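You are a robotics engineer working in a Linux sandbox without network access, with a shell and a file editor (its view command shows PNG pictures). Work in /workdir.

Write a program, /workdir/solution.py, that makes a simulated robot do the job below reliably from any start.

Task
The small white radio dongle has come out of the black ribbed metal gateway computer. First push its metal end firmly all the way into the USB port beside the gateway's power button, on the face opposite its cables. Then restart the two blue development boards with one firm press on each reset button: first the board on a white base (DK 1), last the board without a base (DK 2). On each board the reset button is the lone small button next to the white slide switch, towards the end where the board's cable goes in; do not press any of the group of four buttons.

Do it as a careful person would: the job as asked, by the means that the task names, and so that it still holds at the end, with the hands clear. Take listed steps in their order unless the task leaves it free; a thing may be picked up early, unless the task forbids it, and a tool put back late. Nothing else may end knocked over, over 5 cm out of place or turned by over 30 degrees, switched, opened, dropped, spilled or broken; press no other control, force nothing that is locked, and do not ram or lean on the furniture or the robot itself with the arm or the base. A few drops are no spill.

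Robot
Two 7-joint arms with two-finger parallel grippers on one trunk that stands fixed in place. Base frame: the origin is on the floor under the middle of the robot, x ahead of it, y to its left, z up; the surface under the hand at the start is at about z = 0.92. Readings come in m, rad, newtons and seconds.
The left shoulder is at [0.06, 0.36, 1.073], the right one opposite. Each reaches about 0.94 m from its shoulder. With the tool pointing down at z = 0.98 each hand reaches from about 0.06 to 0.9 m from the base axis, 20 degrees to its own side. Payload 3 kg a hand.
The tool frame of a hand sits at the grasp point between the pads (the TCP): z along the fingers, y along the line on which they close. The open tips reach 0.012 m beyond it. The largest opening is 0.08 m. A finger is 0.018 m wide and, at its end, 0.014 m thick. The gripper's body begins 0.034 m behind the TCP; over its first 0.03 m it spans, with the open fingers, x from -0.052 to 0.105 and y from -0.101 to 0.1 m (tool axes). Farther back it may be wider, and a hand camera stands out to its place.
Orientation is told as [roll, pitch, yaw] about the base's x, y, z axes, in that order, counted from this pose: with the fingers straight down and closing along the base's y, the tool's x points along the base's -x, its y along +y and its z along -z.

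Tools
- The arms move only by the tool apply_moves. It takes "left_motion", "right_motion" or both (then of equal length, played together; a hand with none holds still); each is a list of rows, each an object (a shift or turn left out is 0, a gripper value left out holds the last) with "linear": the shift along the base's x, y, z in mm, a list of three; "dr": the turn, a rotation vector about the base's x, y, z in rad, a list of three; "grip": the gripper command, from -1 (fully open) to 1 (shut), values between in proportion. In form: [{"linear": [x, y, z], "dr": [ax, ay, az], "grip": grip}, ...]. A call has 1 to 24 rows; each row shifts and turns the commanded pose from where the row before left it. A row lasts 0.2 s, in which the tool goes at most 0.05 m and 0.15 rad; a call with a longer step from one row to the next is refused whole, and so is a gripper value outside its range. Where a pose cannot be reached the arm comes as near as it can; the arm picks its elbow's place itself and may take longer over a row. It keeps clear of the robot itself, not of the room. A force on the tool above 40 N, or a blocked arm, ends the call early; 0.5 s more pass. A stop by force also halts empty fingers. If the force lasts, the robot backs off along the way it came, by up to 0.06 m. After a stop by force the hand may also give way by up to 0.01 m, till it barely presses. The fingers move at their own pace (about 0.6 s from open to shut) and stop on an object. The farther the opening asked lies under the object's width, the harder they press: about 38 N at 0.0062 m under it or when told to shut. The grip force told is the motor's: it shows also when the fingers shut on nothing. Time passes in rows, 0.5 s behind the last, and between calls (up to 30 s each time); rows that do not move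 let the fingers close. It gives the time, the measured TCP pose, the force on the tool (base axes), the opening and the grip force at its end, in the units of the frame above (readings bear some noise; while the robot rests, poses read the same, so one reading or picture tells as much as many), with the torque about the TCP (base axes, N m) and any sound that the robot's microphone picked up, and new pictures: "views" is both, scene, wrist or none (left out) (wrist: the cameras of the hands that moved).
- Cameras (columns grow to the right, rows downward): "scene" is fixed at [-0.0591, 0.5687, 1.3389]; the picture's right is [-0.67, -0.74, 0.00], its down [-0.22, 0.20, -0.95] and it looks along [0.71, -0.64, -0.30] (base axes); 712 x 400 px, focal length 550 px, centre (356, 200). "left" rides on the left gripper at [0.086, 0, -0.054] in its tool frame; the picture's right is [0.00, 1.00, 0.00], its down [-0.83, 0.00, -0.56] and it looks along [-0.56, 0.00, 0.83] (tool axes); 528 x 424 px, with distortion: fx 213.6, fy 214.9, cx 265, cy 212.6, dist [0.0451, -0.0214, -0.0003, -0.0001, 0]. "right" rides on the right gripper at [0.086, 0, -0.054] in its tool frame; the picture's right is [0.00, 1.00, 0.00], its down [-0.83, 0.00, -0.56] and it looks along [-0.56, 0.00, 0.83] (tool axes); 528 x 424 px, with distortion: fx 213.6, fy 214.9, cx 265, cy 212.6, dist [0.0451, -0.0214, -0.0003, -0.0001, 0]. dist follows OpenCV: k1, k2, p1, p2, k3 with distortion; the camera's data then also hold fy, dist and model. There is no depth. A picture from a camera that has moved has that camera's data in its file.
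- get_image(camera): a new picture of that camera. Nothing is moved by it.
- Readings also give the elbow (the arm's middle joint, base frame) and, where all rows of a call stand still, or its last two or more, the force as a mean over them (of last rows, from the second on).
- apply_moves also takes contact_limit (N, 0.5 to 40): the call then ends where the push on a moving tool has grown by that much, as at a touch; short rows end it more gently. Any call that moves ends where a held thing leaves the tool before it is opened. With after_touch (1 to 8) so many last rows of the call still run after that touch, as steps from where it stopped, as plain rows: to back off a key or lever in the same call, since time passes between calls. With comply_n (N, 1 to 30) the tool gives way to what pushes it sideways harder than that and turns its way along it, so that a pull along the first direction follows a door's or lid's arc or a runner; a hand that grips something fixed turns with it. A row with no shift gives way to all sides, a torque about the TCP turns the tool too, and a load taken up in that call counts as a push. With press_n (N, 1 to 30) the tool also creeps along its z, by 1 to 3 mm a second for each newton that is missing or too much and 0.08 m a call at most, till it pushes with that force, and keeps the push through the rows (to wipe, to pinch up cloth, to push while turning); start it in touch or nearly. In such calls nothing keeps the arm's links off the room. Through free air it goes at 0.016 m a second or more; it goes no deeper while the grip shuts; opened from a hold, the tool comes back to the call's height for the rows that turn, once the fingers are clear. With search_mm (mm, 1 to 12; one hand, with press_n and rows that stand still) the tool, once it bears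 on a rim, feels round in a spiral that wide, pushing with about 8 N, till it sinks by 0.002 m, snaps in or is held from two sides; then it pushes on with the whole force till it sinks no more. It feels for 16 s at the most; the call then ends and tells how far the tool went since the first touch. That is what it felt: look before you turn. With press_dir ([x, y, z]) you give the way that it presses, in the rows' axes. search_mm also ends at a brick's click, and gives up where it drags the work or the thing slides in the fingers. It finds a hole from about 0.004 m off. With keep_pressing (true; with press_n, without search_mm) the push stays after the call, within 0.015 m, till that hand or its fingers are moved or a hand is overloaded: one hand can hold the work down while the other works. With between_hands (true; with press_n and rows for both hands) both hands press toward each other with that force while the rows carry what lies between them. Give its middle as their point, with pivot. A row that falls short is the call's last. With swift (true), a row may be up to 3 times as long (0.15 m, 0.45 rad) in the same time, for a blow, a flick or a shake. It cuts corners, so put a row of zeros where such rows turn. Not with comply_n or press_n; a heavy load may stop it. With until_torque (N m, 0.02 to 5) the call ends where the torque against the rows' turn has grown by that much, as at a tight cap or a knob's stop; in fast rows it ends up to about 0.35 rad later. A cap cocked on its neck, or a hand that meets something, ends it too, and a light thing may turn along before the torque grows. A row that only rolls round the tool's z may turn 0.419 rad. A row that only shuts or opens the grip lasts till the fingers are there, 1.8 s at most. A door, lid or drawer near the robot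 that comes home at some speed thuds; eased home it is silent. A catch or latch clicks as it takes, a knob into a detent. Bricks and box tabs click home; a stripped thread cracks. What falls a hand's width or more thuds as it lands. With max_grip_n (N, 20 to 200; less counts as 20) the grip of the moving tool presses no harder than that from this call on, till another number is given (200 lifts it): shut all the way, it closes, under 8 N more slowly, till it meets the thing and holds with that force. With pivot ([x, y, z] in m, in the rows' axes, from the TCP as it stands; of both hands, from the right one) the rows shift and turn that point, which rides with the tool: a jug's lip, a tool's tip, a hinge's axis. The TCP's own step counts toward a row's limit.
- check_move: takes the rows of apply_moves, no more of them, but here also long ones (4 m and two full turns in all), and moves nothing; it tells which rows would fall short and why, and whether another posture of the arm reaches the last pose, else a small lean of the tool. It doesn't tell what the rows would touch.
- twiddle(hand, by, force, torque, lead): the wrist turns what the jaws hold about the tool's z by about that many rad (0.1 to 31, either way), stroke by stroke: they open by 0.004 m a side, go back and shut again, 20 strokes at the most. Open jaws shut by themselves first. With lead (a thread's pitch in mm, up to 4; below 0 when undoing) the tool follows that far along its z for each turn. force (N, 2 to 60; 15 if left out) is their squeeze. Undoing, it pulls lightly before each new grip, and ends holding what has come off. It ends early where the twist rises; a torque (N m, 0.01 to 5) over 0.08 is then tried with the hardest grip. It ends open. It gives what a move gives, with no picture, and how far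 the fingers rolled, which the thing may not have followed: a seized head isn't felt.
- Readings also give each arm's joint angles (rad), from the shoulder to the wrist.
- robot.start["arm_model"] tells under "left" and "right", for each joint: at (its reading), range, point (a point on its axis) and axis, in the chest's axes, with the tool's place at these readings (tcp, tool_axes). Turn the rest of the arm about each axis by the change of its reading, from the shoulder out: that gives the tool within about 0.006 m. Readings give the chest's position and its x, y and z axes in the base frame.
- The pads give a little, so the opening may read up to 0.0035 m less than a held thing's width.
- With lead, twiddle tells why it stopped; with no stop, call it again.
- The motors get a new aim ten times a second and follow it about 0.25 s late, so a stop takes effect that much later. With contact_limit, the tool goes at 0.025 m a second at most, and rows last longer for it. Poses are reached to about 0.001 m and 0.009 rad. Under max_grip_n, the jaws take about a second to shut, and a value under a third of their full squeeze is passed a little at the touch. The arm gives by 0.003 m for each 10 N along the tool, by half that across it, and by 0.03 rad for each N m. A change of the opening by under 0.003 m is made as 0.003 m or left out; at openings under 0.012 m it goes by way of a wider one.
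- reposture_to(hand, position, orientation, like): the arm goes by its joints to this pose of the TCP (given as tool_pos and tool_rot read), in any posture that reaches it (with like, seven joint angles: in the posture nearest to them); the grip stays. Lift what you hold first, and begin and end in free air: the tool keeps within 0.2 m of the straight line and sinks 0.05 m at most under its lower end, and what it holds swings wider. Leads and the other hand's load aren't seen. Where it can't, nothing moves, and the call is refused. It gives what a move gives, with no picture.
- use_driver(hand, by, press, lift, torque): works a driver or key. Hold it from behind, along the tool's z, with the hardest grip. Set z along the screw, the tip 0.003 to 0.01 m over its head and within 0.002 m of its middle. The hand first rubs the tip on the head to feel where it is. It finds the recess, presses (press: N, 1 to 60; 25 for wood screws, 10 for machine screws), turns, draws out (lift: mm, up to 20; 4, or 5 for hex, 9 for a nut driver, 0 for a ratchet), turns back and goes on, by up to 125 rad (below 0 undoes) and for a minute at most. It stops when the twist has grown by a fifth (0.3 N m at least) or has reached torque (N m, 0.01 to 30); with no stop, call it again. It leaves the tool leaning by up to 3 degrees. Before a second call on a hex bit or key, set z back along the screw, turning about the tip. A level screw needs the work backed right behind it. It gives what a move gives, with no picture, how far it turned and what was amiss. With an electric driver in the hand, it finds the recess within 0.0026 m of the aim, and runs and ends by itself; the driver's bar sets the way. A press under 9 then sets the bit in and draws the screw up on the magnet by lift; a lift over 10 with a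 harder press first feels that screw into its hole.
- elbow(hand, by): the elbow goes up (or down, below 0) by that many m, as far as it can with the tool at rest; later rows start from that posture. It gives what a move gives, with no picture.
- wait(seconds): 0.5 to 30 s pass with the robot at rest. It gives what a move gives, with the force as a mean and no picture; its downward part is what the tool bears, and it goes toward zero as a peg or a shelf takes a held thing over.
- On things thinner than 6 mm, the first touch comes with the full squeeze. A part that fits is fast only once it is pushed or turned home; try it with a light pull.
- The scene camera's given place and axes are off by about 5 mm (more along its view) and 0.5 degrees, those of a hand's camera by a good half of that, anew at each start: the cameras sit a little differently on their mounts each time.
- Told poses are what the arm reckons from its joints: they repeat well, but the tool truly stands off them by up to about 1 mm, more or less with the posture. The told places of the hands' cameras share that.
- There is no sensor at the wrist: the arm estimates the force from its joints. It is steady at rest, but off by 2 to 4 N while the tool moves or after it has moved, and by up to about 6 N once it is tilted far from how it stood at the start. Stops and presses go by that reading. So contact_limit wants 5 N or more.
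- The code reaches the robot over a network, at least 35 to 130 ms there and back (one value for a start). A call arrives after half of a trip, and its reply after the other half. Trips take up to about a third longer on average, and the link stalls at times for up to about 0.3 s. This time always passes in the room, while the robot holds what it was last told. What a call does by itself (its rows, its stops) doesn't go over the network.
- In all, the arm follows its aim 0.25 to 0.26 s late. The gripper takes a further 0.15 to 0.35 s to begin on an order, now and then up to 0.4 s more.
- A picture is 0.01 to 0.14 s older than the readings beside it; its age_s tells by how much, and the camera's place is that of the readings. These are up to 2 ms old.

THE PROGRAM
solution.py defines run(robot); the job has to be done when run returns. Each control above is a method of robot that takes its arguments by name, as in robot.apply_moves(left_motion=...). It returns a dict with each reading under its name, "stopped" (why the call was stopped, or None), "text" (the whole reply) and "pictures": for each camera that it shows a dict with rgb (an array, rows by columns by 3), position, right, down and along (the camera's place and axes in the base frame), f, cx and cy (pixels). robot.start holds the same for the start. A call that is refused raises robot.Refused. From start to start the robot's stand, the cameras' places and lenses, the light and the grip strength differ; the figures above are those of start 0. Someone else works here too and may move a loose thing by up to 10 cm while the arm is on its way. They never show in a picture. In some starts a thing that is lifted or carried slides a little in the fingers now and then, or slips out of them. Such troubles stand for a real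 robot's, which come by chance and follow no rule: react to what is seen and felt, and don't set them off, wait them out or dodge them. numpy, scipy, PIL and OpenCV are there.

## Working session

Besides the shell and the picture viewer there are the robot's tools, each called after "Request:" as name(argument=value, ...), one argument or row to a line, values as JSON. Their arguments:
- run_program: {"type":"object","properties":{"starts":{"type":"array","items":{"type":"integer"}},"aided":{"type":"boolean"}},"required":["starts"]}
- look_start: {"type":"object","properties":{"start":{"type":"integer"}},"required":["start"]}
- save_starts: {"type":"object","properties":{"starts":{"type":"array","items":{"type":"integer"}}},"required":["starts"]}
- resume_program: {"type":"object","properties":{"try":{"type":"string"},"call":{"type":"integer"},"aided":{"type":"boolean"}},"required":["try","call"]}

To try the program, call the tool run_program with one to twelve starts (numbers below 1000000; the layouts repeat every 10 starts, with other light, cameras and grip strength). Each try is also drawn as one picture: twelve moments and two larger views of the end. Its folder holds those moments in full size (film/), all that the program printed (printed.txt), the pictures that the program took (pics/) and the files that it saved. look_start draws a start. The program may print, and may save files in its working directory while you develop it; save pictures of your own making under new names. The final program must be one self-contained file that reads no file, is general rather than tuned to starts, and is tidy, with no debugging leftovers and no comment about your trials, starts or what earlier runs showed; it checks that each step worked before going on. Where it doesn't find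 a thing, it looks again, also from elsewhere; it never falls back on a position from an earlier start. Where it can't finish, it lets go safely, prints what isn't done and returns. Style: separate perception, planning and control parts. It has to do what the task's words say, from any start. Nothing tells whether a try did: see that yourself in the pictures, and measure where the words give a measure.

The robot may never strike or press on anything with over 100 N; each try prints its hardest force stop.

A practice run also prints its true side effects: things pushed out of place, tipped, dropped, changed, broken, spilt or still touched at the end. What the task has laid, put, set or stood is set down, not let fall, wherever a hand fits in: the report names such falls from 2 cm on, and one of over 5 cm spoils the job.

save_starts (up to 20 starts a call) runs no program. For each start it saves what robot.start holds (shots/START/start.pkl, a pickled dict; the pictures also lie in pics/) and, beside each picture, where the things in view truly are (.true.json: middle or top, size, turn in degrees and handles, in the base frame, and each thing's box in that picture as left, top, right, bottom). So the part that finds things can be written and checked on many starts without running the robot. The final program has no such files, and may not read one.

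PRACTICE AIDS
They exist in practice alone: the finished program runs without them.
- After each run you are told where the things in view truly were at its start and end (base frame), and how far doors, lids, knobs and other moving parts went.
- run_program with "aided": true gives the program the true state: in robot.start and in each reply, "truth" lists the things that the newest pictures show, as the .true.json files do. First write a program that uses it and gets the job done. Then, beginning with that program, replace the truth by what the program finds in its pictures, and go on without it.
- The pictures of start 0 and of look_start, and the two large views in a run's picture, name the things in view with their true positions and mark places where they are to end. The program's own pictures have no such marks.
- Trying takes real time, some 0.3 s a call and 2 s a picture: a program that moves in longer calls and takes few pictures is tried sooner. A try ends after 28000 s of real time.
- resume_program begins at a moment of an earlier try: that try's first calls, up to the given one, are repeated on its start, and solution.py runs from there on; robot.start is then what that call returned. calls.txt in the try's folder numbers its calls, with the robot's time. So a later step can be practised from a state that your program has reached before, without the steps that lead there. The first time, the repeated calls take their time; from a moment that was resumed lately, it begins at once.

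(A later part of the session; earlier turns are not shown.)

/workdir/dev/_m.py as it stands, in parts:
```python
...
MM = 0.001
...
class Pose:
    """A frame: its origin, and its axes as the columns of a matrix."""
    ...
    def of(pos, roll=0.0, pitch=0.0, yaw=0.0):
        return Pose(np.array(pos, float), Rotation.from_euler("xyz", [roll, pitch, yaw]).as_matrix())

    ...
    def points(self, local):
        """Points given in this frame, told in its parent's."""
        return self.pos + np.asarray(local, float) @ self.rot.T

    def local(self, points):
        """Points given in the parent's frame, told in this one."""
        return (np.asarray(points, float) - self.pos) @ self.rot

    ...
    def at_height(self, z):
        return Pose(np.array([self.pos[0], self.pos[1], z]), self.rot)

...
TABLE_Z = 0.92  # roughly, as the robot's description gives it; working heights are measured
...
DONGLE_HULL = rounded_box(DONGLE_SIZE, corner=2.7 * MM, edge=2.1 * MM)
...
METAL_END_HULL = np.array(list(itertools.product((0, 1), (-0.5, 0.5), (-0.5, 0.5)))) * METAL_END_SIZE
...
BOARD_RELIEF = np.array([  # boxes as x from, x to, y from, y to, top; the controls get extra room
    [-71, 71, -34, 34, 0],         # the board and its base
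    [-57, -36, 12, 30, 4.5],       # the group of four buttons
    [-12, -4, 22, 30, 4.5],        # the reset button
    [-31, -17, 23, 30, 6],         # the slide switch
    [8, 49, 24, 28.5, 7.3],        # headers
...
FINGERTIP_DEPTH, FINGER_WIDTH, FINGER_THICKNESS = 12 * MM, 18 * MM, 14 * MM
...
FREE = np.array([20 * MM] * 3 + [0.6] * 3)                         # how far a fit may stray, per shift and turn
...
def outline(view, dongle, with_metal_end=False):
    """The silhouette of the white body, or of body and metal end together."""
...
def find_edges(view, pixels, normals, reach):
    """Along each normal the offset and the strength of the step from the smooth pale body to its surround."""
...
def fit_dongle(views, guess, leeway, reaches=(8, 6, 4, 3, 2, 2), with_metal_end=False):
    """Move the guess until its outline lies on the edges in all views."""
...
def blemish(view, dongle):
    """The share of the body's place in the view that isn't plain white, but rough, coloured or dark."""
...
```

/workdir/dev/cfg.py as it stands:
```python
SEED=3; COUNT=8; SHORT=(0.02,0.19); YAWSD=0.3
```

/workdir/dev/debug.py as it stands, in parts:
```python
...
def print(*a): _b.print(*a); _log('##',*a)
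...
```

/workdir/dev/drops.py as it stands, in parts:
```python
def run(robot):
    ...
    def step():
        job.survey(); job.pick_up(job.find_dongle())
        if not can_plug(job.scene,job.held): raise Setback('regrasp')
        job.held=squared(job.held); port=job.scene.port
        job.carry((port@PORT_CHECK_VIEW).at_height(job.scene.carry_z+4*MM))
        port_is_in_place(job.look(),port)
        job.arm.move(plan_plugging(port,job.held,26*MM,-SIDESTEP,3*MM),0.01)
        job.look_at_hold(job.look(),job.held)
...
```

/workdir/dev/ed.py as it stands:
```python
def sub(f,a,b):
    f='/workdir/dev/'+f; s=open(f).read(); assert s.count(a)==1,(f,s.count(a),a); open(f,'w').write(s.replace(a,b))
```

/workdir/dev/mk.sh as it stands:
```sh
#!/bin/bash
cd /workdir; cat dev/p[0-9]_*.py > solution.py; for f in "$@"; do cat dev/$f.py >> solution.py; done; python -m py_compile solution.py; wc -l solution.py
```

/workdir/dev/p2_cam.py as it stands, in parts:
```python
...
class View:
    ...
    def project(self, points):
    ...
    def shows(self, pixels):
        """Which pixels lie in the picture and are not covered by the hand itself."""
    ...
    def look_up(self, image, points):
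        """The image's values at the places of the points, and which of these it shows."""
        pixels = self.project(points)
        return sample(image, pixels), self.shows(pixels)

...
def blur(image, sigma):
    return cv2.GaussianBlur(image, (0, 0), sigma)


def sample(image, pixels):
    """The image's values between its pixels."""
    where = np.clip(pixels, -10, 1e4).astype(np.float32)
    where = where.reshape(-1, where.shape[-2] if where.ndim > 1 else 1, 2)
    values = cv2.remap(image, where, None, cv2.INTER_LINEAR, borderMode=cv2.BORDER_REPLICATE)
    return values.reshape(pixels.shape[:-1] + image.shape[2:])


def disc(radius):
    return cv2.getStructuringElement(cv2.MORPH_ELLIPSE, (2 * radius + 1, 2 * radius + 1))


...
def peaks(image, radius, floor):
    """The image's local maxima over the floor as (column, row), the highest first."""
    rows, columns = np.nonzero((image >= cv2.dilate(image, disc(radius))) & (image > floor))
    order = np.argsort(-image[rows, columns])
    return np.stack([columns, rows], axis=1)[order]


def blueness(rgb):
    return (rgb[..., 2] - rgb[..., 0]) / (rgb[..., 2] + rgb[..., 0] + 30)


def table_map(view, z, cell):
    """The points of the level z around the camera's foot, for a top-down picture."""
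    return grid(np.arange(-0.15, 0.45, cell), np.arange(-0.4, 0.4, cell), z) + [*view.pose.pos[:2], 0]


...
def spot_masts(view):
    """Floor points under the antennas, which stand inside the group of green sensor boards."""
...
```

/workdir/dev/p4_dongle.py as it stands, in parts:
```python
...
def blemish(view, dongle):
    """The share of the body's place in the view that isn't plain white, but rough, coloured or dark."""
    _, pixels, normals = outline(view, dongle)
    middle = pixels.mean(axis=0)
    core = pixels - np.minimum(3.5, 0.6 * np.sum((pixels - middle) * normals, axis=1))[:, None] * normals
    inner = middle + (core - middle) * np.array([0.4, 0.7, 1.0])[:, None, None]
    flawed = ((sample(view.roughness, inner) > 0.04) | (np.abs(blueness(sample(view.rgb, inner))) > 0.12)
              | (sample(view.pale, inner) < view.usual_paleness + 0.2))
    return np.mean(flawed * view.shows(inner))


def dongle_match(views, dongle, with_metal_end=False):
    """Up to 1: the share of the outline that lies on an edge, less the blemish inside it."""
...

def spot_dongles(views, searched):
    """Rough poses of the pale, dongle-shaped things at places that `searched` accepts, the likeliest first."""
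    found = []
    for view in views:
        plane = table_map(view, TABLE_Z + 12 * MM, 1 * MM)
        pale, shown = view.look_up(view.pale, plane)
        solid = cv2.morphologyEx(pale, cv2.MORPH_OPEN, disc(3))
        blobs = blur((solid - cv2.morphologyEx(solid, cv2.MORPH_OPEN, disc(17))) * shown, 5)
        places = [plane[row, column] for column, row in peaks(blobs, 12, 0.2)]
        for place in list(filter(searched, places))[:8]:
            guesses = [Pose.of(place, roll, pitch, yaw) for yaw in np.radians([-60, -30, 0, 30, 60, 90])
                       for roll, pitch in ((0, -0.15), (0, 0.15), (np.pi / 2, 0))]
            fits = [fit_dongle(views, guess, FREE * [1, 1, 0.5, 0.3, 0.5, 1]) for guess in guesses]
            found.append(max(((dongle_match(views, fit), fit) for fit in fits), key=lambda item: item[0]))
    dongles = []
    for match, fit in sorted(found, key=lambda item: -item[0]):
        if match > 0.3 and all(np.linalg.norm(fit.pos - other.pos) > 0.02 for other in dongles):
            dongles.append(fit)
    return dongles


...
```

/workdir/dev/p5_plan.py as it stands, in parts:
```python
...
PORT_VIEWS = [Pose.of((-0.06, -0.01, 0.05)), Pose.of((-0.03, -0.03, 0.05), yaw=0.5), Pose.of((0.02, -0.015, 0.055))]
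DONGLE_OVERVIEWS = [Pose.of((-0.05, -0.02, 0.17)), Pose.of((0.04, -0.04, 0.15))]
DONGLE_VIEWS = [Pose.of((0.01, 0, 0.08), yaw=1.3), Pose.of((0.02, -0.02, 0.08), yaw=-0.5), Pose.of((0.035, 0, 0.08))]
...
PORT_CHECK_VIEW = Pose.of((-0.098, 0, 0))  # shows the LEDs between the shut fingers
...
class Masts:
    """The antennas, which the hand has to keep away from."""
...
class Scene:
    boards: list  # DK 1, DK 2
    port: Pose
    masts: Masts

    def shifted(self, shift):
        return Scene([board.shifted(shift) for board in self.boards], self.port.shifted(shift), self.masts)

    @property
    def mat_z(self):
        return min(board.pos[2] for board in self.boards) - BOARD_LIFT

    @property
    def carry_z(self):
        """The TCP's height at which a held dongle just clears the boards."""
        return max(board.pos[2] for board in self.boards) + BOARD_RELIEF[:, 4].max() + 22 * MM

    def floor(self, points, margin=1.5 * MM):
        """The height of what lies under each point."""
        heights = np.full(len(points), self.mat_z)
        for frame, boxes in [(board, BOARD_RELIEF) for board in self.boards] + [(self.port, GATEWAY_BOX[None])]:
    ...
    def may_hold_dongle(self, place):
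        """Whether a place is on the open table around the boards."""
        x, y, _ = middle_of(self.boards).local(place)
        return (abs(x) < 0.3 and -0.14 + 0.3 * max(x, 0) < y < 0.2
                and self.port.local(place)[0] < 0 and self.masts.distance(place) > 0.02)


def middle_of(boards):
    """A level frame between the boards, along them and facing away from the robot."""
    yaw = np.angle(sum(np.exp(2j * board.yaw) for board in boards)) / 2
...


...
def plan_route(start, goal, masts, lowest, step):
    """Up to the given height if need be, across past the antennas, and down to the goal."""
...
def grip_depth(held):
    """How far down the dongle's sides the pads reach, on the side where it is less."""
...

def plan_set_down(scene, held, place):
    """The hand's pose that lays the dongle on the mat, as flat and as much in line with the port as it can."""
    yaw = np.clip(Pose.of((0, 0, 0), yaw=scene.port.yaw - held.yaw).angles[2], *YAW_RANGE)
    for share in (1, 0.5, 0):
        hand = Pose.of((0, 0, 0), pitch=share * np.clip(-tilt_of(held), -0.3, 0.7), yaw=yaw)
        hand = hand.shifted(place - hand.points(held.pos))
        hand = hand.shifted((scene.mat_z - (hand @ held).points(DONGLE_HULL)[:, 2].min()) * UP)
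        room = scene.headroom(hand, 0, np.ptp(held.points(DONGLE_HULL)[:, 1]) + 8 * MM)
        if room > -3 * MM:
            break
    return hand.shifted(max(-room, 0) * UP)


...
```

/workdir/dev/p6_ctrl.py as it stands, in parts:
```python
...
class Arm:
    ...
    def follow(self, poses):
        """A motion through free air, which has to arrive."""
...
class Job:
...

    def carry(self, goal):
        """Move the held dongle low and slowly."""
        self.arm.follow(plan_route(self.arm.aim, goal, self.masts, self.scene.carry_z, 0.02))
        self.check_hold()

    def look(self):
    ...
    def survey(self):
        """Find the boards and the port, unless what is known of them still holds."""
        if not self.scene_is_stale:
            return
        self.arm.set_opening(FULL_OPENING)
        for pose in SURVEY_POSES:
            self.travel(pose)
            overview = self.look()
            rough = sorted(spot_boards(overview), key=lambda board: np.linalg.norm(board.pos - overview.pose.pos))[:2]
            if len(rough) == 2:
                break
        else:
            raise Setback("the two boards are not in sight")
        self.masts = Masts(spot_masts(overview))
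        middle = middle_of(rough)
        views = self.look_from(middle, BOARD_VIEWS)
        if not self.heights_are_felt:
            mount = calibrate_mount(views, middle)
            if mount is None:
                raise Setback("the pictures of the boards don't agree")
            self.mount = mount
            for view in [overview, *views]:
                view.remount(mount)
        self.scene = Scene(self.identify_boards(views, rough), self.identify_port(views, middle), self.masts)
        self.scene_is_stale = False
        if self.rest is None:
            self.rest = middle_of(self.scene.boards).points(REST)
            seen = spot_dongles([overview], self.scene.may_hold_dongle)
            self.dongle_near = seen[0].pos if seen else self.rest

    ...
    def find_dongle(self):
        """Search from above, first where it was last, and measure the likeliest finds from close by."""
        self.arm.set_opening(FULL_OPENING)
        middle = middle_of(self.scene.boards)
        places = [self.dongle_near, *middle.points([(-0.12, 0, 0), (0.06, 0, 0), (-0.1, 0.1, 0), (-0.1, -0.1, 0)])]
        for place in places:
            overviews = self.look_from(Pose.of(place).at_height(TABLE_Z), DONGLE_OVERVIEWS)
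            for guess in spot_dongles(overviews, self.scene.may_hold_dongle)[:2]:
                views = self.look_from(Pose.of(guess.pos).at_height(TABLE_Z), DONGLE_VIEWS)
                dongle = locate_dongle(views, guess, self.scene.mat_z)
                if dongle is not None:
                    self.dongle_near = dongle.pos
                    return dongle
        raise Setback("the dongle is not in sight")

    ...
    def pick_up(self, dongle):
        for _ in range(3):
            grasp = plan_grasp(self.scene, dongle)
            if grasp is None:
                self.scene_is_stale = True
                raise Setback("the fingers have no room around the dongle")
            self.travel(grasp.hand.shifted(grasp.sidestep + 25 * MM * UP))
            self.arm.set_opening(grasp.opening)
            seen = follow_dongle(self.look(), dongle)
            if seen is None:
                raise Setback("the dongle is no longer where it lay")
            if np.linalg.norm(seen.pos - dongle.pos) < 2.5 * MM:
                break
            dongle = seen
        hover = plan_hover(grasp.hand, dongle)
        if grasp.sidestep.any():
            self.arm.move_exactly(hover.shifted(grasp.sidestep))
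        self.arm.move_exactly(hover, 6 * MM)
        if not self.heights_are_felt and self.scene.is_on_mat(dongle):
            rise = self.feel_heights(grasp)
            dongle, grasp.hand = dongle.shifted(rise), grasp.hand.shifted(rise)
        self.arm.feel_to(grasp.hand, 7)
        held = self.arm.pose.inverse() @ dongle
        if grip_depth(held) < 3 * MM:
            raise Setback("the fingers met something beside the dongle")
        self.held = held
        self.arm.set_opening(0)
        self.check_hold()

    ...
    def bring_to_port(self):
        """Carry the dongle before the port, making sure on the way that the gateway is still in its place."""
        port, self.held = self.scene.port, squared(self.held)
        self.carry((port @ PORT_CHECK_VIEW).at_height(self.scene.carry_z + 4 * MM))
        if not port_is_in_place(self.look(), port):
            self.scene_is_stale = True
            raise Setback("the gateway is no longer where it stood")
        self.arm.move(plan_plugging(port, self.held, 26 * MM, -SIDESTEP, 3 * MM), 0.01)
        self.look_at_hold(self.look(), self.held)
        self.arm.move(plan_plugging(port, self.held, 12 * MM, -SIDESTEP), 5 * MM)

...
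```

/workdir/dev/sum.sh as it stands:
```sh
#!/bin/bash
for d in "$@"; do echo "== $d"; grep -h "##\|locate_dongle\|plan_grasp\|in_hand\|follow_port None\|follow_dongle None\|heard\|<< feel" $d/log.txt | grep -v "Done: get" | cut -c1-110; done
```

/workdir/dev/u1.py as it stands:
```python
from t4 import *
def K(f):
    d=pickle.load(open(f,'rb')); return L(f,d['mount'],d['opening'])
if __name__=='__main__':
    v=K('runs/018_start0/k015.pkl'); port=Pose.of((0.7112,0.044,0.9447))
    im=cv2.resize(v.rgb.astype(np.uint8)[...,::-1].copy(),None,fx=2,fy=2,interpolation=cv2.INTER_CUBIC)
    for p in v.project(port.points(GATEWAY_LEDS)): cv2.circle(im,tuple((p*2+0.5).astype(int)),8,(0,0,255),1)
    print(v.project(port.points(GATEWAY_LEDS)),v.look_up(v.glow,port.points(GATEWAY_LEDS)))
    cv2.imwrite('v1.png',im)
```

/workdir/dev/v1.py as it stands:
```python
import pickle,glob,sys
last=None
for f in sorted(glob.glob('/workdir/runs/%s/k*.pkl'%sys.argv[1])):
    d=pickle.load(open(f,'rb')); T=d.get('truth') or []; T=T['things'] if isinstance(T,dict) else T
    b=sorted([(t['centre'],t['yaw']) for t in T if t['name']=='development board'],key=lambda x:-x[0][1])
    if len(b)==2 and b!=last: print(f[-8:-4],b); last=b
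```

```bash
cd /workdir/dev; python - <<'E'
from ed import sub
sub('p4_dongle.py','view.usual_paleness + 0.2))','view.usual_paleness + 0.12))')
sub('p4_dongle.py','''            found.append(max(((dongle_match(views, fit), fit) for fit in fits), key=lambda item: item[0]))
''','''            found.extend((dongle_match(views, fit), fit) for fit in fits if searched(fit.pos))
''')
sub('p5_plan.py','''        x, y, _ = middle_of(self.boards).local(place)
        return (abs(x) < 0.3 and -0.14 + 0.3 * max(x, 0) < y < 0.2
''','''        x, y, _ = middle_of(self.boards).local(place)
        return (abs(x) < 0.3 and -0.14 + 0.3 * max(x, 0) < y < 0.2 and -5 * MM < place[2] - self.mat_z < 30 * MM
''')
sub('p6_ctrl.py','''    def carry(self, goal):
        """Move the held dongle low and slowly."""
        self.arm.follow(plan_route(self.arm.aim, goal, self.masts, self.scene.carry_z, 0.02))
''','''    def carry(self, goal):
        """Move the held dongle low and slowly."""
        lowest = max(plan_carry_height(self.scene, hand, self.held) for hand in (self.arm.aim, goal))
        self.arm.follow(plan_route(self.arm.aim, goal, self.masts, lowest, 0.02))
''')
sub('p5_plan.py','''    @property
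    def carry_z(self):
        """The TCP's height at which a held dongle just clears the boards."""
        return max(board.pos[2] for board in self.boards) + BOARD_RELIEF[:, 4].max() + 22 * MM
''','''    @property
    def boards_top(self):
        return max(board.pos[2] for board in self.boards) + BOARD_RELIEF[:, 4].max()
''')
sub('p5_plan.py','''def plan_set_down(''','''def plan_carry_height(scene, hand, held):
    """The TCP's height at which the fingers and the dongle in them clear the boards."""
    hang = hand.pos[2] - (hand @ held).points(np.vstack([DONGLE_HULL, METAL_END_HULL]))[:, 2].min()
    return scene.boards_top + max(hang, FINGERTIP_DEPTH) + 9 * MM


def plan_set_down(''')
sub('p6_ctrl.py','(port @ PORT_CHECK_VIEW).at_height(self.scene.carry_z + 4 * MM)','(port @ PORT_CHECK_VIEW).at_height(self.scene.boards_top + 26 * MM)')
sub('p6_ctrl.py','''        if grip_depth(held) < 3 * MM:
            raise''','''        if grip_depth(held) < 3 * MM:
            self.scene_is_stale = True
            raise''')
E
sed -i 's/job.scene.carry_z/(job.scene.boards_top+22*MM)/g' drops.py
cd ..; dev/mk.sh; cat > dev/v3.py <<'E'
from u1 import *
import re,glob
from multiprocessing import Pool
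OFF={0:(0,0),1:(-.1,-.1),2:(-.05,-.1),3:(-.05,-.05)}
def one(a):
    run,ks,T=a; o=np.array([*OFF[int(run.split('start')[1])%10%4],0])
    masts=Masts(spot_masts(K(f'runs/{run}/k000.pkl')))
    scene=Scene([Pose.of(o+(0.572,0.052,0.931),yaw=-0.03),Pose.of(o+(0.568,-0.030,0.9243),yaw=-0.03)],Pose.of(o+(0.7113,0.0438,0.9445)),masts)
    vs=[K(k) for k in ks]; g=spot_dongles(vs,scene.may_hold_dongle)
    vis=sum(bool(v.shows(v.project(np.array(T)))) for v in vs)
    return '%s v%d '%(ks[0][-7:-4],vis)+' '.join(('*%.2f' if np.linalg.norm((x.pos-T)[:2])<0.015 else '%.2f')%dongle_match(vs,x) for x in g[:3])
for run in sys.argv[1:]:
    ks=[]; jobs=[]
    for l in open(f'runs/{run}/log.txt'):
        m=re.search(r'pic (k\d+) \((\[.*?\])',l)
        if m: ks.append(f'runs/{run}/{m.group(1)}.pkl'); T=eval(m.group(2))
        if '> spot_dongles' in l and len(ks)>9: jobs.append((run,ks[-2:],T))
    with Pool(2) as P: print(run,' | '.join(P.map(one,jobs[:18])))
E
cd dev; python v3.py 030_start18 030_start33 027_start30 025_start30 027_start19
```

```text
1393 solution.py
030_start18 009 v2 *0.87 0.49 | 018 v2 *0.65 *0.37 0.34 | 026 v2 *0.80 0.34 | 034 v2 *0.72 | 040 v2 *0.88 0.47 0.35 | 048 v2 0.62 *0.60 0.50 | 062 v2 *0.79 | 070 v2 *0.81 | 076 v2 *0.85 0.48 0.37 | 082 v2 *0.89 0.45 0.40 | 090 v2 *0.77 0.43 0.39 | 098 v2 0.41 0.36 0.36 | 106 v2 0.57 0.42 0.35 | 114 v1  | 122 v2  | 130 v2 0.54 0.41 | 138 v2 0.40 0.39 0.34 | 140 v2 0.40 *0.39 0.39
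030_start33 009 v2 *0.81 0.47 0.44 | 018 v2 *0.87 | 026 v2 *0.69 | 034 v2 *0.76 | 040 v2 *0.78 0.46 *0.40 | 048 v2 *0.80 | 056 v2 *0.80 | 062 v2 *0.85 0.46 | 068 v2 *0.83 0.52 0.48 | 076 v2 *0.84 | 082 v2 *0.84 0.55 0.38 | 090 v2 *0.75
027_start30 009 v2 *0.82 0.47 0.35 | 018 v2 *0.48 | 024 v2 0.49 *0.46 0.46 | 030 v2 *0.85 0.53 0.43 | 038 v2 *0.78 | 046 v2 *0.72 | 060 v2 *0.70 | 066 v2 *0.82 0.44 0.33 | 074 v2 *0.79 | 082 v2 *0.73
025_start30 009 v2 *0.83 0.47 0.46 | 018 v2 *0.44 | 023 v2 0.53 0.45 0.45 | 031 v2  | 036 v2  | 044 v0 0.50 0.43 | 052 v2 *0.45 | 057 v2 0.60 0.45 0.41 | 065 v2  | 071 v2 *0.46 | 076 v2 0.49 0.40 0.39 | 084 v2 *0.33 | 086 v2  | 090 v2 *0.44 | 095 v2 0.45 0.43 0.35 | 103 v2 *0.31 | 108 v2  | 113 v0 0.50 0.45
027_start19 009 v2 *0.83 0.48 0.47 | 018 v2 *0.63 | 024 v2 *0.83 0.47 0.46 | 032 v2 *0.76 | 038 v2 *0.87 0.48 0.46 | 046 v2 *0.86 | 054 v2 *0.82 | 068 v2 *0.81 | 074 v2 *0.84 0.53 0.48 | 082 v2 *0.80 | 088 v2 *0.84 0.56 0.48
```

```bash
cd /workdir/dev; cat > v4.py <<'E'
from u1 import *
def s(p): return '%s %s'%((p.pos*1e3).round(),np.degrees(p.angles).round())
for run,ks,T in (('030_start18',(98,114,122,140),Pose.of((0.5158,0.0239,0.9293),np.pi/2,0,np.radians(-11))),('025_start30',(18,31,36,52,84),Pose.of((0.6712,0.0335,0.9293),np.pi/2,0,np.radians(9)))):
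  for k in ks:
    vs=[K(f'runs/{run}/k{j:03d}.pkl') for j in (k,k+1)]; msg=f'{k} '
    for view in vs:
        plane = table_map(view, TABLE_Z + 12 * MM, 1 * MM)
        pale, shown = view.look_up(view.pale, plane)
        solid = cv2.morphologyEx(pale, cv2.MORPH_OPEN, disc(3))
        blobs = blur((solid - cv2.morphologyEx(solid, cv2.MORPH_OPEN, disc(17))) * shown, 5)
        pl=[(plane[r,c],blobs[r,c]) for c,r in peaks(blobs,12,0.2) if -0.2<plane[r,c][1]<0.2 and plane[r,c][0]<0.71]
        hit=[(i,round(float(b),2)) for i,(p,b) in enumerate(pl) if np.linalg.norm((p-T.pos)[:2])<0.015]
        _,px,n=outline(view,T); off,st=find_edges(view,px,n,2)
        msg+=f' [blob {hit} edge {np.mean(st*(abs(off)<1)):.2f} blem {blemish(view,T):.2f} size {np.ptp(px,axis=0).round()}]'
    f=fit_dongle(vs,T,FREE); print(msg,'%.2f'%dongle_match(vs,f))
E
python v4.py
```

```text
98  [blob [(4, 0.96)] edge 1.00 blem 0.68 size [13. 34.]] [blob [(2, 1.01)] edge 0.98 blem 0.45 size [23. 50.]] 0.45
114  [blob [(4, 0.92)] edge 0.98 blem 0.51 size [24. 52.]] [blob [] edge 0.00 blem 0.00 size [ 42. 101.]] 0.54
122  [blob [(3, 1.03)] edge 0.88 blem 0.86 size [10. 30.]] [blob [(2, 1.05)] edge 0.99 blem 0.48 size [14. 42.]] 0.26
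140  [blob [(2, 0.98)] edge 0.96 blem 0.71 size [13. 33.]] [blob [(5, 0.9)] edge 0.99 blem 0.48 size [22. 50.]] 0.44
18  [blob [(4, 0.76)] edge 0.98 blem 0.80 size [11. 34.]] [blob [(1, 0.85)] edge 0.99 blem 0.37 size [14. 50.]] 0.42
31  [blob [(5, 0.81)] edge 0.94 blem 0.94 size [10. 30.]] [blob [(3, 0.89)] edge 0.96 blem 0.38 size [14. 42.]] 0.30
36  [blob [] edge 0.34 blem 0.82 size [11. 22.]] [blob [] edge 0.63 blem 0.66 size [12. 27.]] -0.02
52  [blob [(4, 0.79)] edge 0.98 blem 0.77 size [11. 34.]] [blob [(1, 0.88)] edge 0.98 blem 0.30 size [15. 51.]] 0.45
84  [blob [(5, 0.81)] edge 0.96 blem 0.90 size [10. 30.]] [blob [(2, 0.87)] edge 0.97 blem 0.39 size [14. 42.]] 0.33
```

```bash
cd /workdir/dev; python - <<'E'
from ed import sub
sub('p4_dongle.py','''    flawed = ((sample(view.roughness, inner) > 0.04) | (np.abs(blueness(sample(view.rgb, inner))) > 0.12)
              | (sample(view.pale, inner) < view.usual_paleness + 0.12))
''','''    inset = np.sum((pixels - inner[..., None, :]) * normals, axis=-1).min(axis=-1)
    flawed = ((sample(view.roughness, inner) > 0.04 + 0.04 * np.maximum(3.5 - inset, 0))
              | (np.abs(blueness(sample(view.rgb, inner))) > 0.12)
              | (sample(view.pale, inner) < view.usual_paleness + 0.12))
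''')
E
cd ..; dev/mk.sh; cd dev; python v3.py 030_start18 027_start30 025_start30
```

```text
1395 solution.py
030_start18 009 v2 *0.88 0.49 | 018 v2 *0.65 *0.37 0.34 | 026 v2 *0.80 0.34 | 034 v2 *0.72 | 040 v2 *0.90 0.48 0.36 | 048 v2 0.62 *0.60 0.50 | 062 v2 *0.80 | 070 v2 *0.82 | 076 v2 *0.86 0.48 0.37 | 082 v2 *0.90 0.45 0.40 | 090 v2 *0.78 0.43 0.40 | 098 v2 0.42 0.36 0.36 | 106 v2 0.57 0.42 0.35 | 114 v1  | 122 v2 *0.38 | 130 v2 0.54 0.41 | 138 v2 0.40 0.40 *0.38 | 140 v2 *0.49 0.40 0.39
027_start30 009 v2 *0.85 0.47 0.43 | 018 v2 *0.74 | 024 v2 *0.67 0.51 0.47 | 030 v2 *0.87 0.53 0.45 | 038 v2 *0.80 | 046 v2 *0.73 | 060 v2 *0.70 | 066 v2 *0.83 0.44 0.34 | 074 v2 *0.82 | 082 v2 *0.75
025_start30 009 v2 *0.85 0.47 0.46 | 018 v2 *0.55 | 023 v2 0.53 0.46 0.45 | 031 v2 *0.35 | 036 v2  | 044 v0 0.50 0.43 | 052 v2 *0.58 | 057 v2 0.60 0.45 0.41 | 065 v2 *0.31 | 071 v2 *0.57 | 076 v2 0.49 0.40 0.39 | 084 v2 *0.37 | 086 v2  | 090 v2 *0.53 | 095 v2 0.45 0.44 0.35 | 103 v2 *0.33 | 108 v2  | 113 v0 0.50 0.45
```

```bash
cd /workdir/dev; python - <<'E'
from ed import sub
sub('p4_dongle.py','''            guesses = [Pose.of(place, roll, pitch, yaw) for yaw in np.radians([-60, -30, 0, 30, 60, 90])
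                       for roll, pitch in ((0, -0.15), (0, 0.15), (np.pi / 2, 0))]
            fits = [fit_dongle(views, guess, FREE * [1, 1, 0.5, 0.3, 0.5, 1]) for guess in guesses]
''','''            fits = [fit_dongle(views, Pose.of(place, roll, pitch, yaw), FREE * [1, 1, 0.5, 0.3, 0.5, 1], reaches)
                    for yaw in np.radians([-60, -30, 0, 30, 60, 90]) for roll, pitch, reaches in attitudes]
''')
sub('p4_dongle.py','''    found = []
    for view in views:
        plane = table_map(view, TABLE_Z + 12 * MM, 1 * MM)
''','''    wide, narrow = (8, 6, 4, 3, 2, 2), (4, 4, 3, 3, 2, 2)
    attitudes = [(0, -0.15, wide), (0, 0.15, wide), (np.pi / 2, 0, narrow)]  # roll, pitch, and the reach for edges
    found = []
    for view in views:
        plane = table_map(view, TABLE_Z + 12 * MM, 1 * MM)
''')
E
cd ..; dev/mk.sh; cd dev; python v3.py 030_start18 025_start30
```

```text
1396 solution.py
030_start18 009 v2 *0.88 0.47 0.45 | 018 v2 *0.63 0.33 | 026 v2 *0.80 | 034 v2 *0.72 | 040 v2 *0.90 0.47 0.38 | 048 v2 0.62 *0.60 0.35 | 062 v2 *0.80 | 070 v2 *0.82 | 076 v2 *0.86 0.48 0.45 | 082 v2 *0.90 0.45 0.41 | 090 v2 *0.78 0.43 0.30 | 098 v2 0.42 *0.35 | 106 v2 0.57 0.50 *0.33 | 114 v1  | 122 v2 *0.38 | 130 v2 0.44 0.41 | 138 v2 0.34 0.31 | 140 v2 0.39 *0.34
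025_start30 009 v2 *0.85 0.46 0.46 | 018 v2 *0.52 | 023 v2 0.53 0.44 0.42 | 031 v2 *0.34 | 036 v2  | 044 v0 0.43 0.40 | 052 v2 *0.58 | 057 v2 0.60 0.46 0.40 | 065 v2 *0.32 | 071 v2 *0.57 | 076 v2 0.49 0.43 0.40 | 084 v2 *0.37 | 086 v2  | 090 v2 *0.53 | 095 v2 0.45 0.44 0.42 | 103 v2 *0.33 | 108 v2  | 113 v0 0.47 0.37
```

```bash
cd /workdir/dev; python - <<'E'
from ed import sub
sub('p4_dongle.py','''def spot_dongles(views, searched):
    """Rough poses of the pale, dongle-shaped things at places that `searched` accepts, the likeliest first."""''','''def spot_dongles(views, searched, near):
    """Rough poses of the white, dongle-shaped things at places that `searched` accepts, the likeliest first."""''')
sub('p4_dongle.py','''sorted(found, key=lambda item: -item[0]):
        if match > 0.3 and''','''sorted(found, key=lambda item: 1.5 * np.linalg.norm(item[1].pos - near) - item[0]):
        if match > 0.28 and''')
sub('p6_ctrl.py','spot_dongles([overview], self.scene.may_hold_dongle)','spot_dongles([overview], self.scene.may_hold_dongle, self.rest)')
sub('p6_ctrl.py','spot_dongles(overviews, self.scene.may_hold_dongle)[:2]','spot_dongles(overviews, self.scene.may_hold_dongle, self.dongle_near)[:2]')
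sub('p5_plan.py','[Pose.of((-0.05, -0.02, 0.17)), Pose.of((0.04, -0.04, 0.15))]','[Pose.of((-0.03, -0.01, 0.135)), Pose.of((0.04, -0.035, 0.115))]')
sub('p6_ctrl.py','''        places = [self.dongle_near, *middle.points([(-0.12, 0, 0), (0.06, 0, 0), (-0.1, 0.1, 0), (-0.1, -0.1, 0)])]
''','''        places = [self.dongle_near, *middle.points(SEARCH_PLACES)]
''')
sub('p5_plan.py','''DONGLE_OVERVIEWS =''','''SEARCH_PLACES = [(-0.12, 0.02, 0), (-0.02, 0.02, 0), (0.08, 0.01, 0), (-0.14, 0.1, 0), (-0.14, -0.08, 0)]
DONGLE_OVERVIEWS =''')
sub('p6_ctrl.py','''                if dongle is not None:
                    self.dongle_near''','''                if dongle is not None and self.scene.may_hold_dongle(dongle.pos):
                    self.dongle_near''')
E
cd ..; echo 'SEED=4; COUNT=8; SHORT=(0.02,0.12); YAWSD=0.3' > dev/cfg.py; dev/mk.sh debug cfg drops
```

```text
1466 solution.py
```

Request:
run_program(
  starts=[22,31],
  aided=true,
)

```text
start 22: the program ran to its end; ended at 571 s after 390 calls; force stops 0; side effects: none; picture: runs/031_start22/film.png
truly, at the start (base frame, m): radio dongle middle [0.381, -0.05, 0.924], turned -90.0 degrees; gateway front port middle [0.662, -0.056, 0.944], turned -90.0 degrees; antenna middle [0.542, 0.118, 1.053], turned -90.0 degrees; laptop escape key middle [0.586, -0.355, 0.948], slid to -0.0 (shut 0.0, open 0.002); antenna middle [0.542, 0.067, 1.052], turned -90.0 degrees; antenna middle [0.543, 0.17, 1.052], turned -90.0 degrees; antenna middle [0.593, 0.118, 1.052], turned -90.0 degrees; antenna middle [0.592, 0.066, 1.053], turned -90.0 degrees; antenna middle [0.593, 0.169, 1.052], turned -90.0 degrees; antistatic bag middle [0.557, -0.272, 0.929], turned -90.0 degrees; antenna middle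 [0.543, 0.221, 1.052], turned -90.0 degrees; laptop network plug middle [0.651, -0.366, 0.936], turned 91.0 degrees; antenna middle [0.594, 0.221, 1.053], turned -90.0 degrees; ribbon cable connector middle [0.564, -0.182, 0.923], turned -65.0 degrees; laptop refresh key middle [0.586, -0.445, 0.948], slid to -0.0 (shut 0.0, open 0.002); ribbon cable middle [0.516, -0.178, 0.922]
truly, at the end (base frame, m): radio dongle middle [0.599, -0.059, 0.933], turned -94.0 degrees; antenna middle [0.542, 0.067, 1.052], turned -90.0 degrees; antenna middle [0.542, 0.118, 1.053], turned -90.0 degrees; antenna middle [0.592, 0.066, 1.053], turned -90.0 degrees; antenna middle [0.593, 0.118, 1.052], turned -90.0 degrees; development board middle [0.522, -0.046, 0.929], turned -90.0 degrees; antenna middle [0.543, 0.17, 1.052], turned -90.0 degrees; pack 02 battery plug middle [0.522, 0.328, 1.032], turned -179.0 degrees; pack 01 battery plug middle [0.504, 0.4, 0.99], turned -174.0 degrees; development board middle [0.518, -0.13, 0.926], turned -91.0 degrees; sensor node middle [0.522, 0.067, 0.94], turned -90.0 degrees; ribbon cable connector middle [0.468, -0.184, 0.923], turned -35.0 degrees; antenna middle [0.593, 0.169, 1.052], turned -90.0 degrees; board plug middle [0.605, -0.043, 0.932], turned 90.0 degrees; ribbon cable middle [0.516, -0.178, 0.922]; battery lead middle [0.514, 0.318, 0.997]
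truly, parts that move: laptop escape key slides from 0 (shut) to 2 (open) mm: -0 at the start, -0 to -0 on the way, -0 at the end; laptop refresh key slides from 0 (shut) to 2 (open) mm: -0 at the start, -0 to -0 on the way, -0 at the end; laptop lid turns from 0 (shut) to 135 (open) degrees: 113.5 at the start, 113.5 to 113.5 on the way, 113.5 at the end; laptop space key slides from 0 (shut) to 2 (open) mm: -0 at the start, -0 to -0 on the way, -0 at the end; left board second button slides from 0 (shut) to 1 (open) mm: -0 at the start, -0 to -0 on the way, -0 at the end; left board send button slides from 0 (shut) to 1 (open) mm: -0 at the start, -0 to -0 on the way, -0 at the end; left board third button slides from 0 (shut) to 1 (open) mm: -0 at the start, -0 to -0 on the way, -0 at the end; left board reset button slides from 0 (shut) to 1 (open) mm: -0 at the start, -0 to -0 on the way, -0 at the end
0 ok 63; 1 ok 69; 2 ok 93; 3 ok 35; 4 ok 31; 5 ok 33; 6 ok 127; 7 ok 69;

start 31: the program ran to its end; ended at 451 s after 320 calls; force stops 0; side effects: none; picture: runs/031_start31/film.png
truly, at the start (base frame, m): radio dongle middle [0.331, -0.05, 0.924], turned -90.0 degrees; gateway front port middle [0.612, -0.056, 0.944], turned -90.0 degrees; antenna middle [0.543, 0.118, 1.052], turned -90.0 degrees; antenna middle [0.543, 0.169, 1.052], turned -90.0 degrees; antenna middle [0.542, 0.066, 1.053], turned -90.0 degrees; antenna middle [0.544, 0.221, 1.053], turned -90.0 degrees; antenna middle [0.492, 0.118, 1.053], turned -90.0 degrees; antenna middle [0.493, 0.17, 1.052], turned -90.0 degrees; battery pack middle [0.634, 0.149, 0.949], turned -90.0 degrees; battery lead middle [0.573, 0.113, 0.964]; antenna middle [0.492, 0.067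, 1.052], turned -90.0 degrees; antenna middle [0.493, 0.221, 1.052], turned -90.0 degrees; battery lead middle [0.579, 0.16, 0.958]; battery pack middle [0.632, 0.085, 0.949], turned -90.0 degrees; pack 08 battery plug middle [0.569, 0.154, 0.954], turned 172.0 degrees; battery pack middle [0.63, 0.212, 0.949], turned -90.0 degrees
truly, at the end (base frame, m): radio dongle middle [0.485, -0.068, 0.943], turned -113.0 degrees; gateway front port middle [0.612, -0.056, 0.944], turned -90.0 degrees; antenna middle [0.492, 0.067, 1.052], turned -90.0 degrees; antenna middle [0.542, 0.066, 1.053], turned -90.0 degrees; antenna middle [0.492, 0.118, 1.053], turned -90.0 degrees; antenna middle [0.543, 0.118, 1.052], turned -90.0 degrees; antenna middle [0.493, 0.17, 1.052], turned -90.0 degrees; development board middle [0.472, -0.048, 0.929], turned -92.0 degrees; pack 02 battery plug middle [0.472, 0.328, 1.032], turned -179.0 degrees; antenna middle [0.543, 0.169, 1.052], turned -90.0 degrees; development board middle [0.468, -0.13, 0.926], turned -92.0 degrees; sensor node middle [0.472, 0.066, 0.94], turned -90.0 degrees; board plug middle [0.554, -0.046, 0.932], turned 88.0 degrees; sensor node middle [0.523, 0.066, 0.94], turned -90.0 degrees; ribbon cable connector middle [0.418, -0.184, 0.923], turned -35.0 degrees; ribbon cable middle [0.466, -0.178, 0.922]
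truly, parts that move: laptop escape key slides from 0 (shut) to 2 (open) mm: -0 at the start, -0 to -0 on the way, -0 at the end; laptop refresh key slides from 0 (shut) to 2 (open) mm: -0 at the start, -0 to -0 on the way, -0 at the end; laptop lid turns from 0 (shut) to 135 (open) degrees: 113.5 at the start, 113.5 to 113.5 on the way, 113.5 at the end; laptop space key slides from 0 (shut) to 2 (open) mm: -0 at the start, -0 to -0 on the way, -0 at the end; gateway power button slides from 0 (shut) to 2 (open) mm: -0 at the start, -0 to -0 on the way, -0 at the end; left board reset button slides from 0 (shut) to 1 (open) mm: -0 at the start, -0 to -0 on the way, -0 at the end; right board reset button slides from 0 (shut) to 1 (open) mm: -0 at the start, -0 to -0 on the way, -0 at the end; right board switch slides from 0 (shut) to 5 (open) mm: 5 at the start, 5 to 5 on the way, 5 at the end
0 ok 59; 1 ok 31; 2 ok 32; 3 ok 72; 4 ok 31; 5 ok 68; 6 ok 79; 7 ok 30;
```

```bash
cd /workdir; dev/mk.sh; for r in $(ls runs | tail -2); do dev/sum.sh runs/$r | grep -v "in_hand <\|feel_h" | cut -c4-90; python dev/v1.py $r | cut -c1-40 | tail -2; done
```

```text
1397 solution.py
runs/031_start22
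 locate_dongle <[382.1 -50.6 925. ] [-0.   0.   0.1]>
 plan_grasp <[385.1 -50.6 934. ] [0.  0.  0.1]> open 39 side 0 merit 10.7
DROP 0 46
 locate_dongle <[598.4 -69.1 934.1] [-3.4 29.9 -6.8]>
 plan_grasp <[589.5 -68.  949.1] [ 0.   0.  -6.8]> open 39 side 0 merit 6.0
Setback: regrasp.
 locate_dongle <[395.1 -87.  925.1] [-0.1  0.   0.4]>
 plan_grasp <[398.1 -87.  934.1] [0.  0.  0.4]> open 39 side 0 merit 10.7
DROP 1 34
 locate_dongle <[605.5 -64.2 932.4] [ -1.6  24.2 -12.5]>
 plan_grasp <[592.3 -61.3 949.1] [  0.    0.  -12.5]> open 39 side 0 merit 5.2
Setback: regrasp.
 locate_dongle None
 locate_dongle <[395.8 -87.1 925.1] [-0.1 -0.   0.3]>
 plan_grasp <[398.8 -87.1 934.1] [-0.  -0.   0.3]> open 39 side 0 merit 10.7
DROP 2 91
 locate_dongle <[554.6 -76.3 943.5] [-0.1 -0.3 28.8]>
 plan_grasp <[557.2 -74.9 952.5] [ 0.  -0.3 28.8]> open 39 side 0 merit 10.7
DROP 3 99
 locate_dongle <[547.2 -62.6 943.5] [ 1.5 -0.1 10.9]>
 plan_grasp <[550.1 -62.1 952.5] [-0.  -0.1 10.9]> open 39 side 0 merit 10.5
DROP 4 111
 locate_dongle <[532.2 -70.7 943.2] [ 0.  -0.4  8.1]>
 plan_grasp <[535.2 -70.2 952.4] [0.  0.  8.1]> open 39 side 0 merit 10.7
DROP 5 31
 locate_dongle <[613.1 -72.6 925.1] [0.  0.  0.6]>
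 plan_grasp <[626.6 -72.5 934.1] [-0.   0.   0.6]> open 25 side 9 merit 4.2
Setback: regrasp.
 locate_dongle None
 locate_dongle None
 locate_dongle None
 locate_dongle <[396.7 -86.9 925.1] [-0. -0.  0.]>
 plan_grasp <[399.7 -86.9 934.1] [ 0. -0.  0.]> open 39 side 0 merit 10.7
DROP 6 34
 locate_dongle <[607.3 -60.6 932.5] [-0.9 22.8 -2. ]>
 plan_grasp <[593.8 -60.1 949.1] [ 0.  0. -2.]> open 39 side 0 merit 5.0
Setback: regrasp.
 locate_dongle <[396.4 -86.8 925.1] [-0.   0.   0.3]>
 plan_grasp <[399.4 -86.8 934.1] [0.  0.  0.3]> open 39 side 0 merit 10.7
DROP 7 45
k032 [([0.522, -0.047, 0.929], -91.0), (
k083 [([0.522, -0.046, 0.929], -91.0), (
runs/031_start31
 locate_dongle <[331.6 -48.6 924.5] [-0.  0. -0.]>
 plan_grasp <[334.6 -48.6 933.5] [ 0.  0. -0.]> open 39 side 0 merit 10.7
DROP 0 79
 locate_dongle <[515.2 -65.  942.9] [  1.2  -0.4 -11.2]>
 plan_grasp <[518.  -65.6 952. ] [  0.   -0.4 -11.2]> open 39 side 0 merit 10.6
DROP 1 97
 locate_dongle <[497.7 -62.2 942.9] [ -1.7  -0.5 -14.9]>
 plan_grasp <[500.6 -63.  951.9] [  0.    0.  -14.9]> open 39 side 0 merit 10.5
DROP 2 68
 locate_dongle <[523.  -61.9 941.3] [-18.1  -7.8 -64.3]>
 plan_grasp <[521.6 -62.5 951.9] [ 0.  0. 40.]> open 73 side 0 merit 5.0
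Setback: regrasp.
 locate_dongle <[346.4 -84.1 924.6] [ -0.    0.  -14.9]>
 plan_grasp <[349.3 -84.8 933.6] [  0.    0.  -14.9]> open 39 side 0 merit 10.7
DROP 3 70
 locate_dongle <[525.3 -55.4 941.5] [8.3 7.  4.2]>
 plan_grasp <[523.8 -55.5 951.9] [0.  0.  4.2]> open 40 side 0 merit 6.9
DROP 4 56
 locate_dongle <[553.1 -63.7 932.7] [-1.3 25.6 -9.1]>
 plan_grasp <[542.8 -62.  948.6] [ 0.   0.  -9.1]> open 39 side 0 merit 6.0
Setback: regrasp.
 locate_dongle <[346.6 -83.  924.6] [-0.   0.  -0.4]>
 plan_grasp <[349.6 -83.  933.6] [-0.   0.  -0.4]> open 39 side 0 merit 10.7
DROP 5 44
 locate_dongle <[553.3 -64.4 934.1] [  4.5  29.9 -61.3]>
 plan_grasp <[547.6 -53.9 951.9] [  0.    0.  118.7]> open 25 side 17 merit 1.8
Setback: regrasp.
 locate_dongle <[351.5 -82.6 924.6] [-0.   0.1  0.3]>
 plan_grasp <[354.5 -82.6 933.6] [0.  0.1 0.3]> open 39 side 0 merit 10.7
DROP 6 82
 locate_dongle <[508.7 -65.  942.7] [  0.2  -0.7 -10.5]>
 plan_grasp <[511.6 -65.6 951.9] [  0.    0.  -10.5]> open 39 side 0 merit 10.7
DROP 7 109
k054 [([0.472, -0.048, 0.929], -91.0), (
k056 [([0.472, -0.048, 0.929], -92.0), (
```

```bash
cd /workdir; grep -B9 "locate_dongle None" runs/031_start22/log.txt | grep "pic\|spot\|None" | cut -c1-170
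```

```text
  pic k039 ([0.395, -0.086, 0.924], 0.0, 90)
  > spot_dongles [<[344.1  71.6 936.1] [ -2.7 -19.4  98.6]>]
  pic k040 ([0.395, -0.086, 0.924], 0.0, 90)
  pic k041 ([0.395, -0.086, 0.924], 0.0, 90)
  pic k042 ([0.395, -0.086, 0.924], 0.0, 90)
  > locate_dongle None
  pic k084 ([0.395, -0.086, 0.924], 0.0, 90)
  > spot_dongles [<[304.8  26.6 948.9] [95.5  0.8 90.1]> <[343.6  73.6 936.9] [ -2.3 -17.8  97.6]>]
  pic k085 ([0.395, -0.086, 0.924], 0.0, 90)
  pic k086 ([0.395, -0.086, 0.924], 0.0, 90)
  pic k087 ([0.395, -0.086, 0.924], 0.0, 90)
  > locate_dongle None
  pic k088 ([0.395, -0.086, 0.924], 0.0, 90)
  pic k089 ([0.395, -0.086, 0.924], 0.0, 90)
  pic k090 ([0.395, -0.086, 0.924], 0.0, 90)
  > locate_dongle None
  pic k092 ([0.395, -0.086, 0.924], 0.0, 90)
  > spot_dongles [<[344.4  78.1 937.1] [-1.2 -6.1 92.7]>]
  pic k093 ([0.395, -0.086, 0.924], 0.0, 90)
  pic k094 ([0.395, -0.086, 0.924], 0.0, 90)
  pic k095 ([0.395, -0.086, 0.924], 0.0, 90)
  > locate_dongle None
```

```bash
cd /workdir/dev; cat > v4.py <<'E'
from u1 import *
def s(p): return '%s %s'%((p.pos*1e3).round(),np.degrees(p.angles).round())
for run,ks,T in (('031_start22',(38,83,91),Pose.of((0.396,-0.087,0.925))),):
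  for k in ks:
    vs=[K(f'runs/{run}/k{j:03d}.pkl') for j in (k,k+1)]; msg=f'{k} '
    for view in vs:
        plane = table_map(view, TABLE_Z + 12 * MM, 1 * MM)
        pale, shown = view.look_up(view.pale, plane)
        solid = cv2.morphologyEx(pale, cv2.MORPH_OPEN, disc(3))
        blobs = blur((solid - cv2.morphologyEx(solid, cv2.MORPH_OPEN, disc(17))) * shown, 5)
        pl=[(plane[r,c],blobs[r,c]) for c,r in peaks(blobs,12,0.2) if -0.25<plane[r,c][1]<0.1 and plane[r,c][0]<0.66]
        hit=[(i,round(float(b),2),(p*1e3).round()) for i,(p,b) in enumerate(pl) if np.linalg.norm((p-T.pos)[:2])<0.025]
        _,px,n=outline(view,T); off,st=find_edges(view,px,n,2)
        msg+=f' [blob {hit} edge {np.mean(st*(abs(off)<1)):.2f} blem {blemish(view,T):.2f} size {np.ptp(px,axis=0).round()}]'
    f=fit_dongle(vs,T,FREE); print(msg,'%.2f'%dongle_match(vs,f))
    for p,_,pl in hit:
        for pitch in (-0.15,0.15):
            f=fit_dongle(vs,Pose.of(pl/1e3,0,pitch,0),FREE*[1,1,0.5,0.3,0.5,1]); print('   ',s(f),round(dongle_match(vs,f),2))
E
python v4.py
```

```text
38  [blob [(2, 1.06, array([384., -88., 932.]))] edge 0.98 blem 0.10 size [20. 35.]] [blob [(0, 1.29, array([385., -89., 932.]))] edge 0.96 blem 0.14 size [33. 56.]] 0.84
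    [384. -87. 925.] [ 6. -7. -0.] 0.18
    [384. -87. 924.] [ 5. -3.  0.] 0.19
83  [blob [(0, 1.15, array([383., -88., 932.]))] edge 0.85 blem 0.14 size [20. 35.]] [blob [(0, 1.31, array([385., -88., 932.]))] edge 0.92 blem 0.18 size [33. 55.]] 0.82
    [384. -87. 924.] [ 5. -5. -0.] 0.13
    [384. -87. 924.] [ 6. -2.  0.] 0.14
91  [blob [(1, 1.1, array([385., -87., 932.]))] edge 0.84 blem 0.04 size [20. 36.]] [blob [(0, 1.3, array([386., -88., 932.]))] edge 0.94 blem 0.18 size [30. 57.]] 0.87
    [384. -87. 924.] [ -0. -11.  -1.] 0.16
    [384. -87. 924.] [-0. -8. -0.] 0.17
```

```bash
cd /workdir/dev; python - <<'E'
from ed import sub
sub('p4_dongle.py','''    wide, narrow = (8, 6, 4, 3, 2, 2), (4, 4, 3, 3, 2, 2)
''','''    wide, narrow = (10, 8, 6, 4, 3, 2, 2), (5, 4, 4, 3, 3, 2, 2)
''')
sub('p4_dongle.py','''        plane = table_map(view, TABLE_Z + 12 * MM, 1 * MM)
        pale, shown = view.look_up(view.pale, plane)
        solid = cv2.morphologyEx(pale, cv2.MORPH_OPEN, disc(3))
        blobs = blur((solid - cv2.morphologyEx(solid, cv2.MORPH_OPEN, disc(17))) * shown, 5)
        places = [plane[row, column] for column, row in peaks(blobs, 12, 0.2)]
        for place in list(filter(searched, places))[:8]:
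''','''        for place in itertools.islice(filter(searched, pale_patches(view)), 8):
''')
sub('p4_dongle.py','''def spot_dongles(''','''def pale_patches(view):
    """The middles of the pale patches of about the dongle's width, the palest first."""
    plane = table_map(view, TABLE_Z + 12 * MM, 1 * MM)
    pale, shown = view.look_up(view.pale, plane)
    solid = cv2.morphologyEx(pale, cv2.MORPH_OPEN, disc(3))
    patches = blur((solid - cv2.morphologyEx(solid, cv2.MORPH_OPEN, disc(17))) * shown, 5)
    for column, row in peaks(patches, 12, 0.2):
        window = np.s_[max(row - 28, 0):row + 29, max(column - 28, 0):column + 29]
        _, labels = cv2.connectedComponents((patches[window] > 0.65 * patches[row, column]).astype(np.uint8))
        yield plane[window][labels == labels[min(row, 28), min(column, 28)]].mean(axis=0)


def spot_dongles(''')
sub('v3.py','spot_dongles(vs,scene.may_hold_dongle)','spot_dongles(vs,scene.may_hold_dongle,np.array(T)+[0.03,0.02,0])')
E
cd ..; dev/mk.sh; cd dev; python v3.py 031_start22 031_start31 030_start18 025_start30 027_start19
```

```text
1404 solution.py
031_start22 009 v2 *0.86 0.57 0.61 | 018 v2 *0.86 | 024 v2 *0.87 0.57 0.44 | 032 v2 *0.70 | 038 v2 *0.83 0.60 0.49 | 043 v2 *0.87 0.52 | 045 v1 *0.95 | 053 v2 *0.83 | 061 v2 *0.90 | 069 v2 *0.81 | 077 v2 *0.80 | 083 v2 *0.85 0.57 0.45 | 091 v2 *0.88 0.50 0.44 | 096 v1 *0.93 | 098 v0  | 100 v2 *0.81 | 108 v2 *0.85 | 114 v2 *0.83 0.55 0.44
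031_start31 009 v2 *0.84 0.43 0.34 | 018 v2 *0.85 | 026 v2 *0.76 | 034 v2 *0.88 | 040 v2 *0.84 0.50 0.37 | 048 v2 *0.81 | 056 v2 *0.81 | 062 v2 *0.83 0.51 0.46 | 070 v2 *0.89 | 076 v2 *0.85 0.51 0.38 | 084 v2 *0.82
030_start18 009 v2 *0.88 0.53 0.31 | 018 v2 *0.79 0.32 0.31 | 026 v2 *0.81 0.29 | 034 v2 *0.69 | 040 v2 *0.90 0.43 0.41 | 048 v2 *0.75 0.59 0.53 | 062 v2 *0.81 | 070 v2 *0.84 | 076 v2 *0.88 0.43 0.36 | 082 v2 *0.90 0.43 0.38 | 090 v2 *0.77 0.32 0.31 | 098 v2 *0.53 0.32 | 106 v2 *0.33 0.57 0.45 | 114 v1 *0.54 | 122 v2 *0.36 | 130 v2 0.56 0.43 | 138 v2 *0.44 | 140 v2 *0.52
025_start30 009 v2 *0.84 0.51 0.39 | 018 v2 *0.54 | 023 v2 0.54 0.40 0.44 | 031 v2  | 036 v2 0.28 | 044 v0 0.52 0.43 | 052 v2 *0.52 | 057 v2 0.30 0.58 0.40 | 065 v2  | 071 v2 *0.57 | 076 v2 0.32 0.53 0.49 | 084 v2  | 086 v2  | 090 v2 *0.53 | 095 v2 0.35 0.47 0.39 | 103 v2  | 108 v2 0.30 | 113 v0 0.46 0.50
027_start19 009 v2 *0.83 0.53 0.42 | 018 v2 *0.76 | 024 v2 *0.85 0.52 0.42 | 032 v2 *0.78 | 038 v2 *0.89 0.44 0.46 | 046 v2 *0.87 | 054 v2 *0.84 | 068 v2 *0.81 | 074 v2 *0.86 0.47 0.51 | 082 v2 *0.80 | 088 v2 *0.86 0.46 0.48
```

```bash
cd /workdir; dev/mk.sh debug
```

```text
1444 solution.py
```

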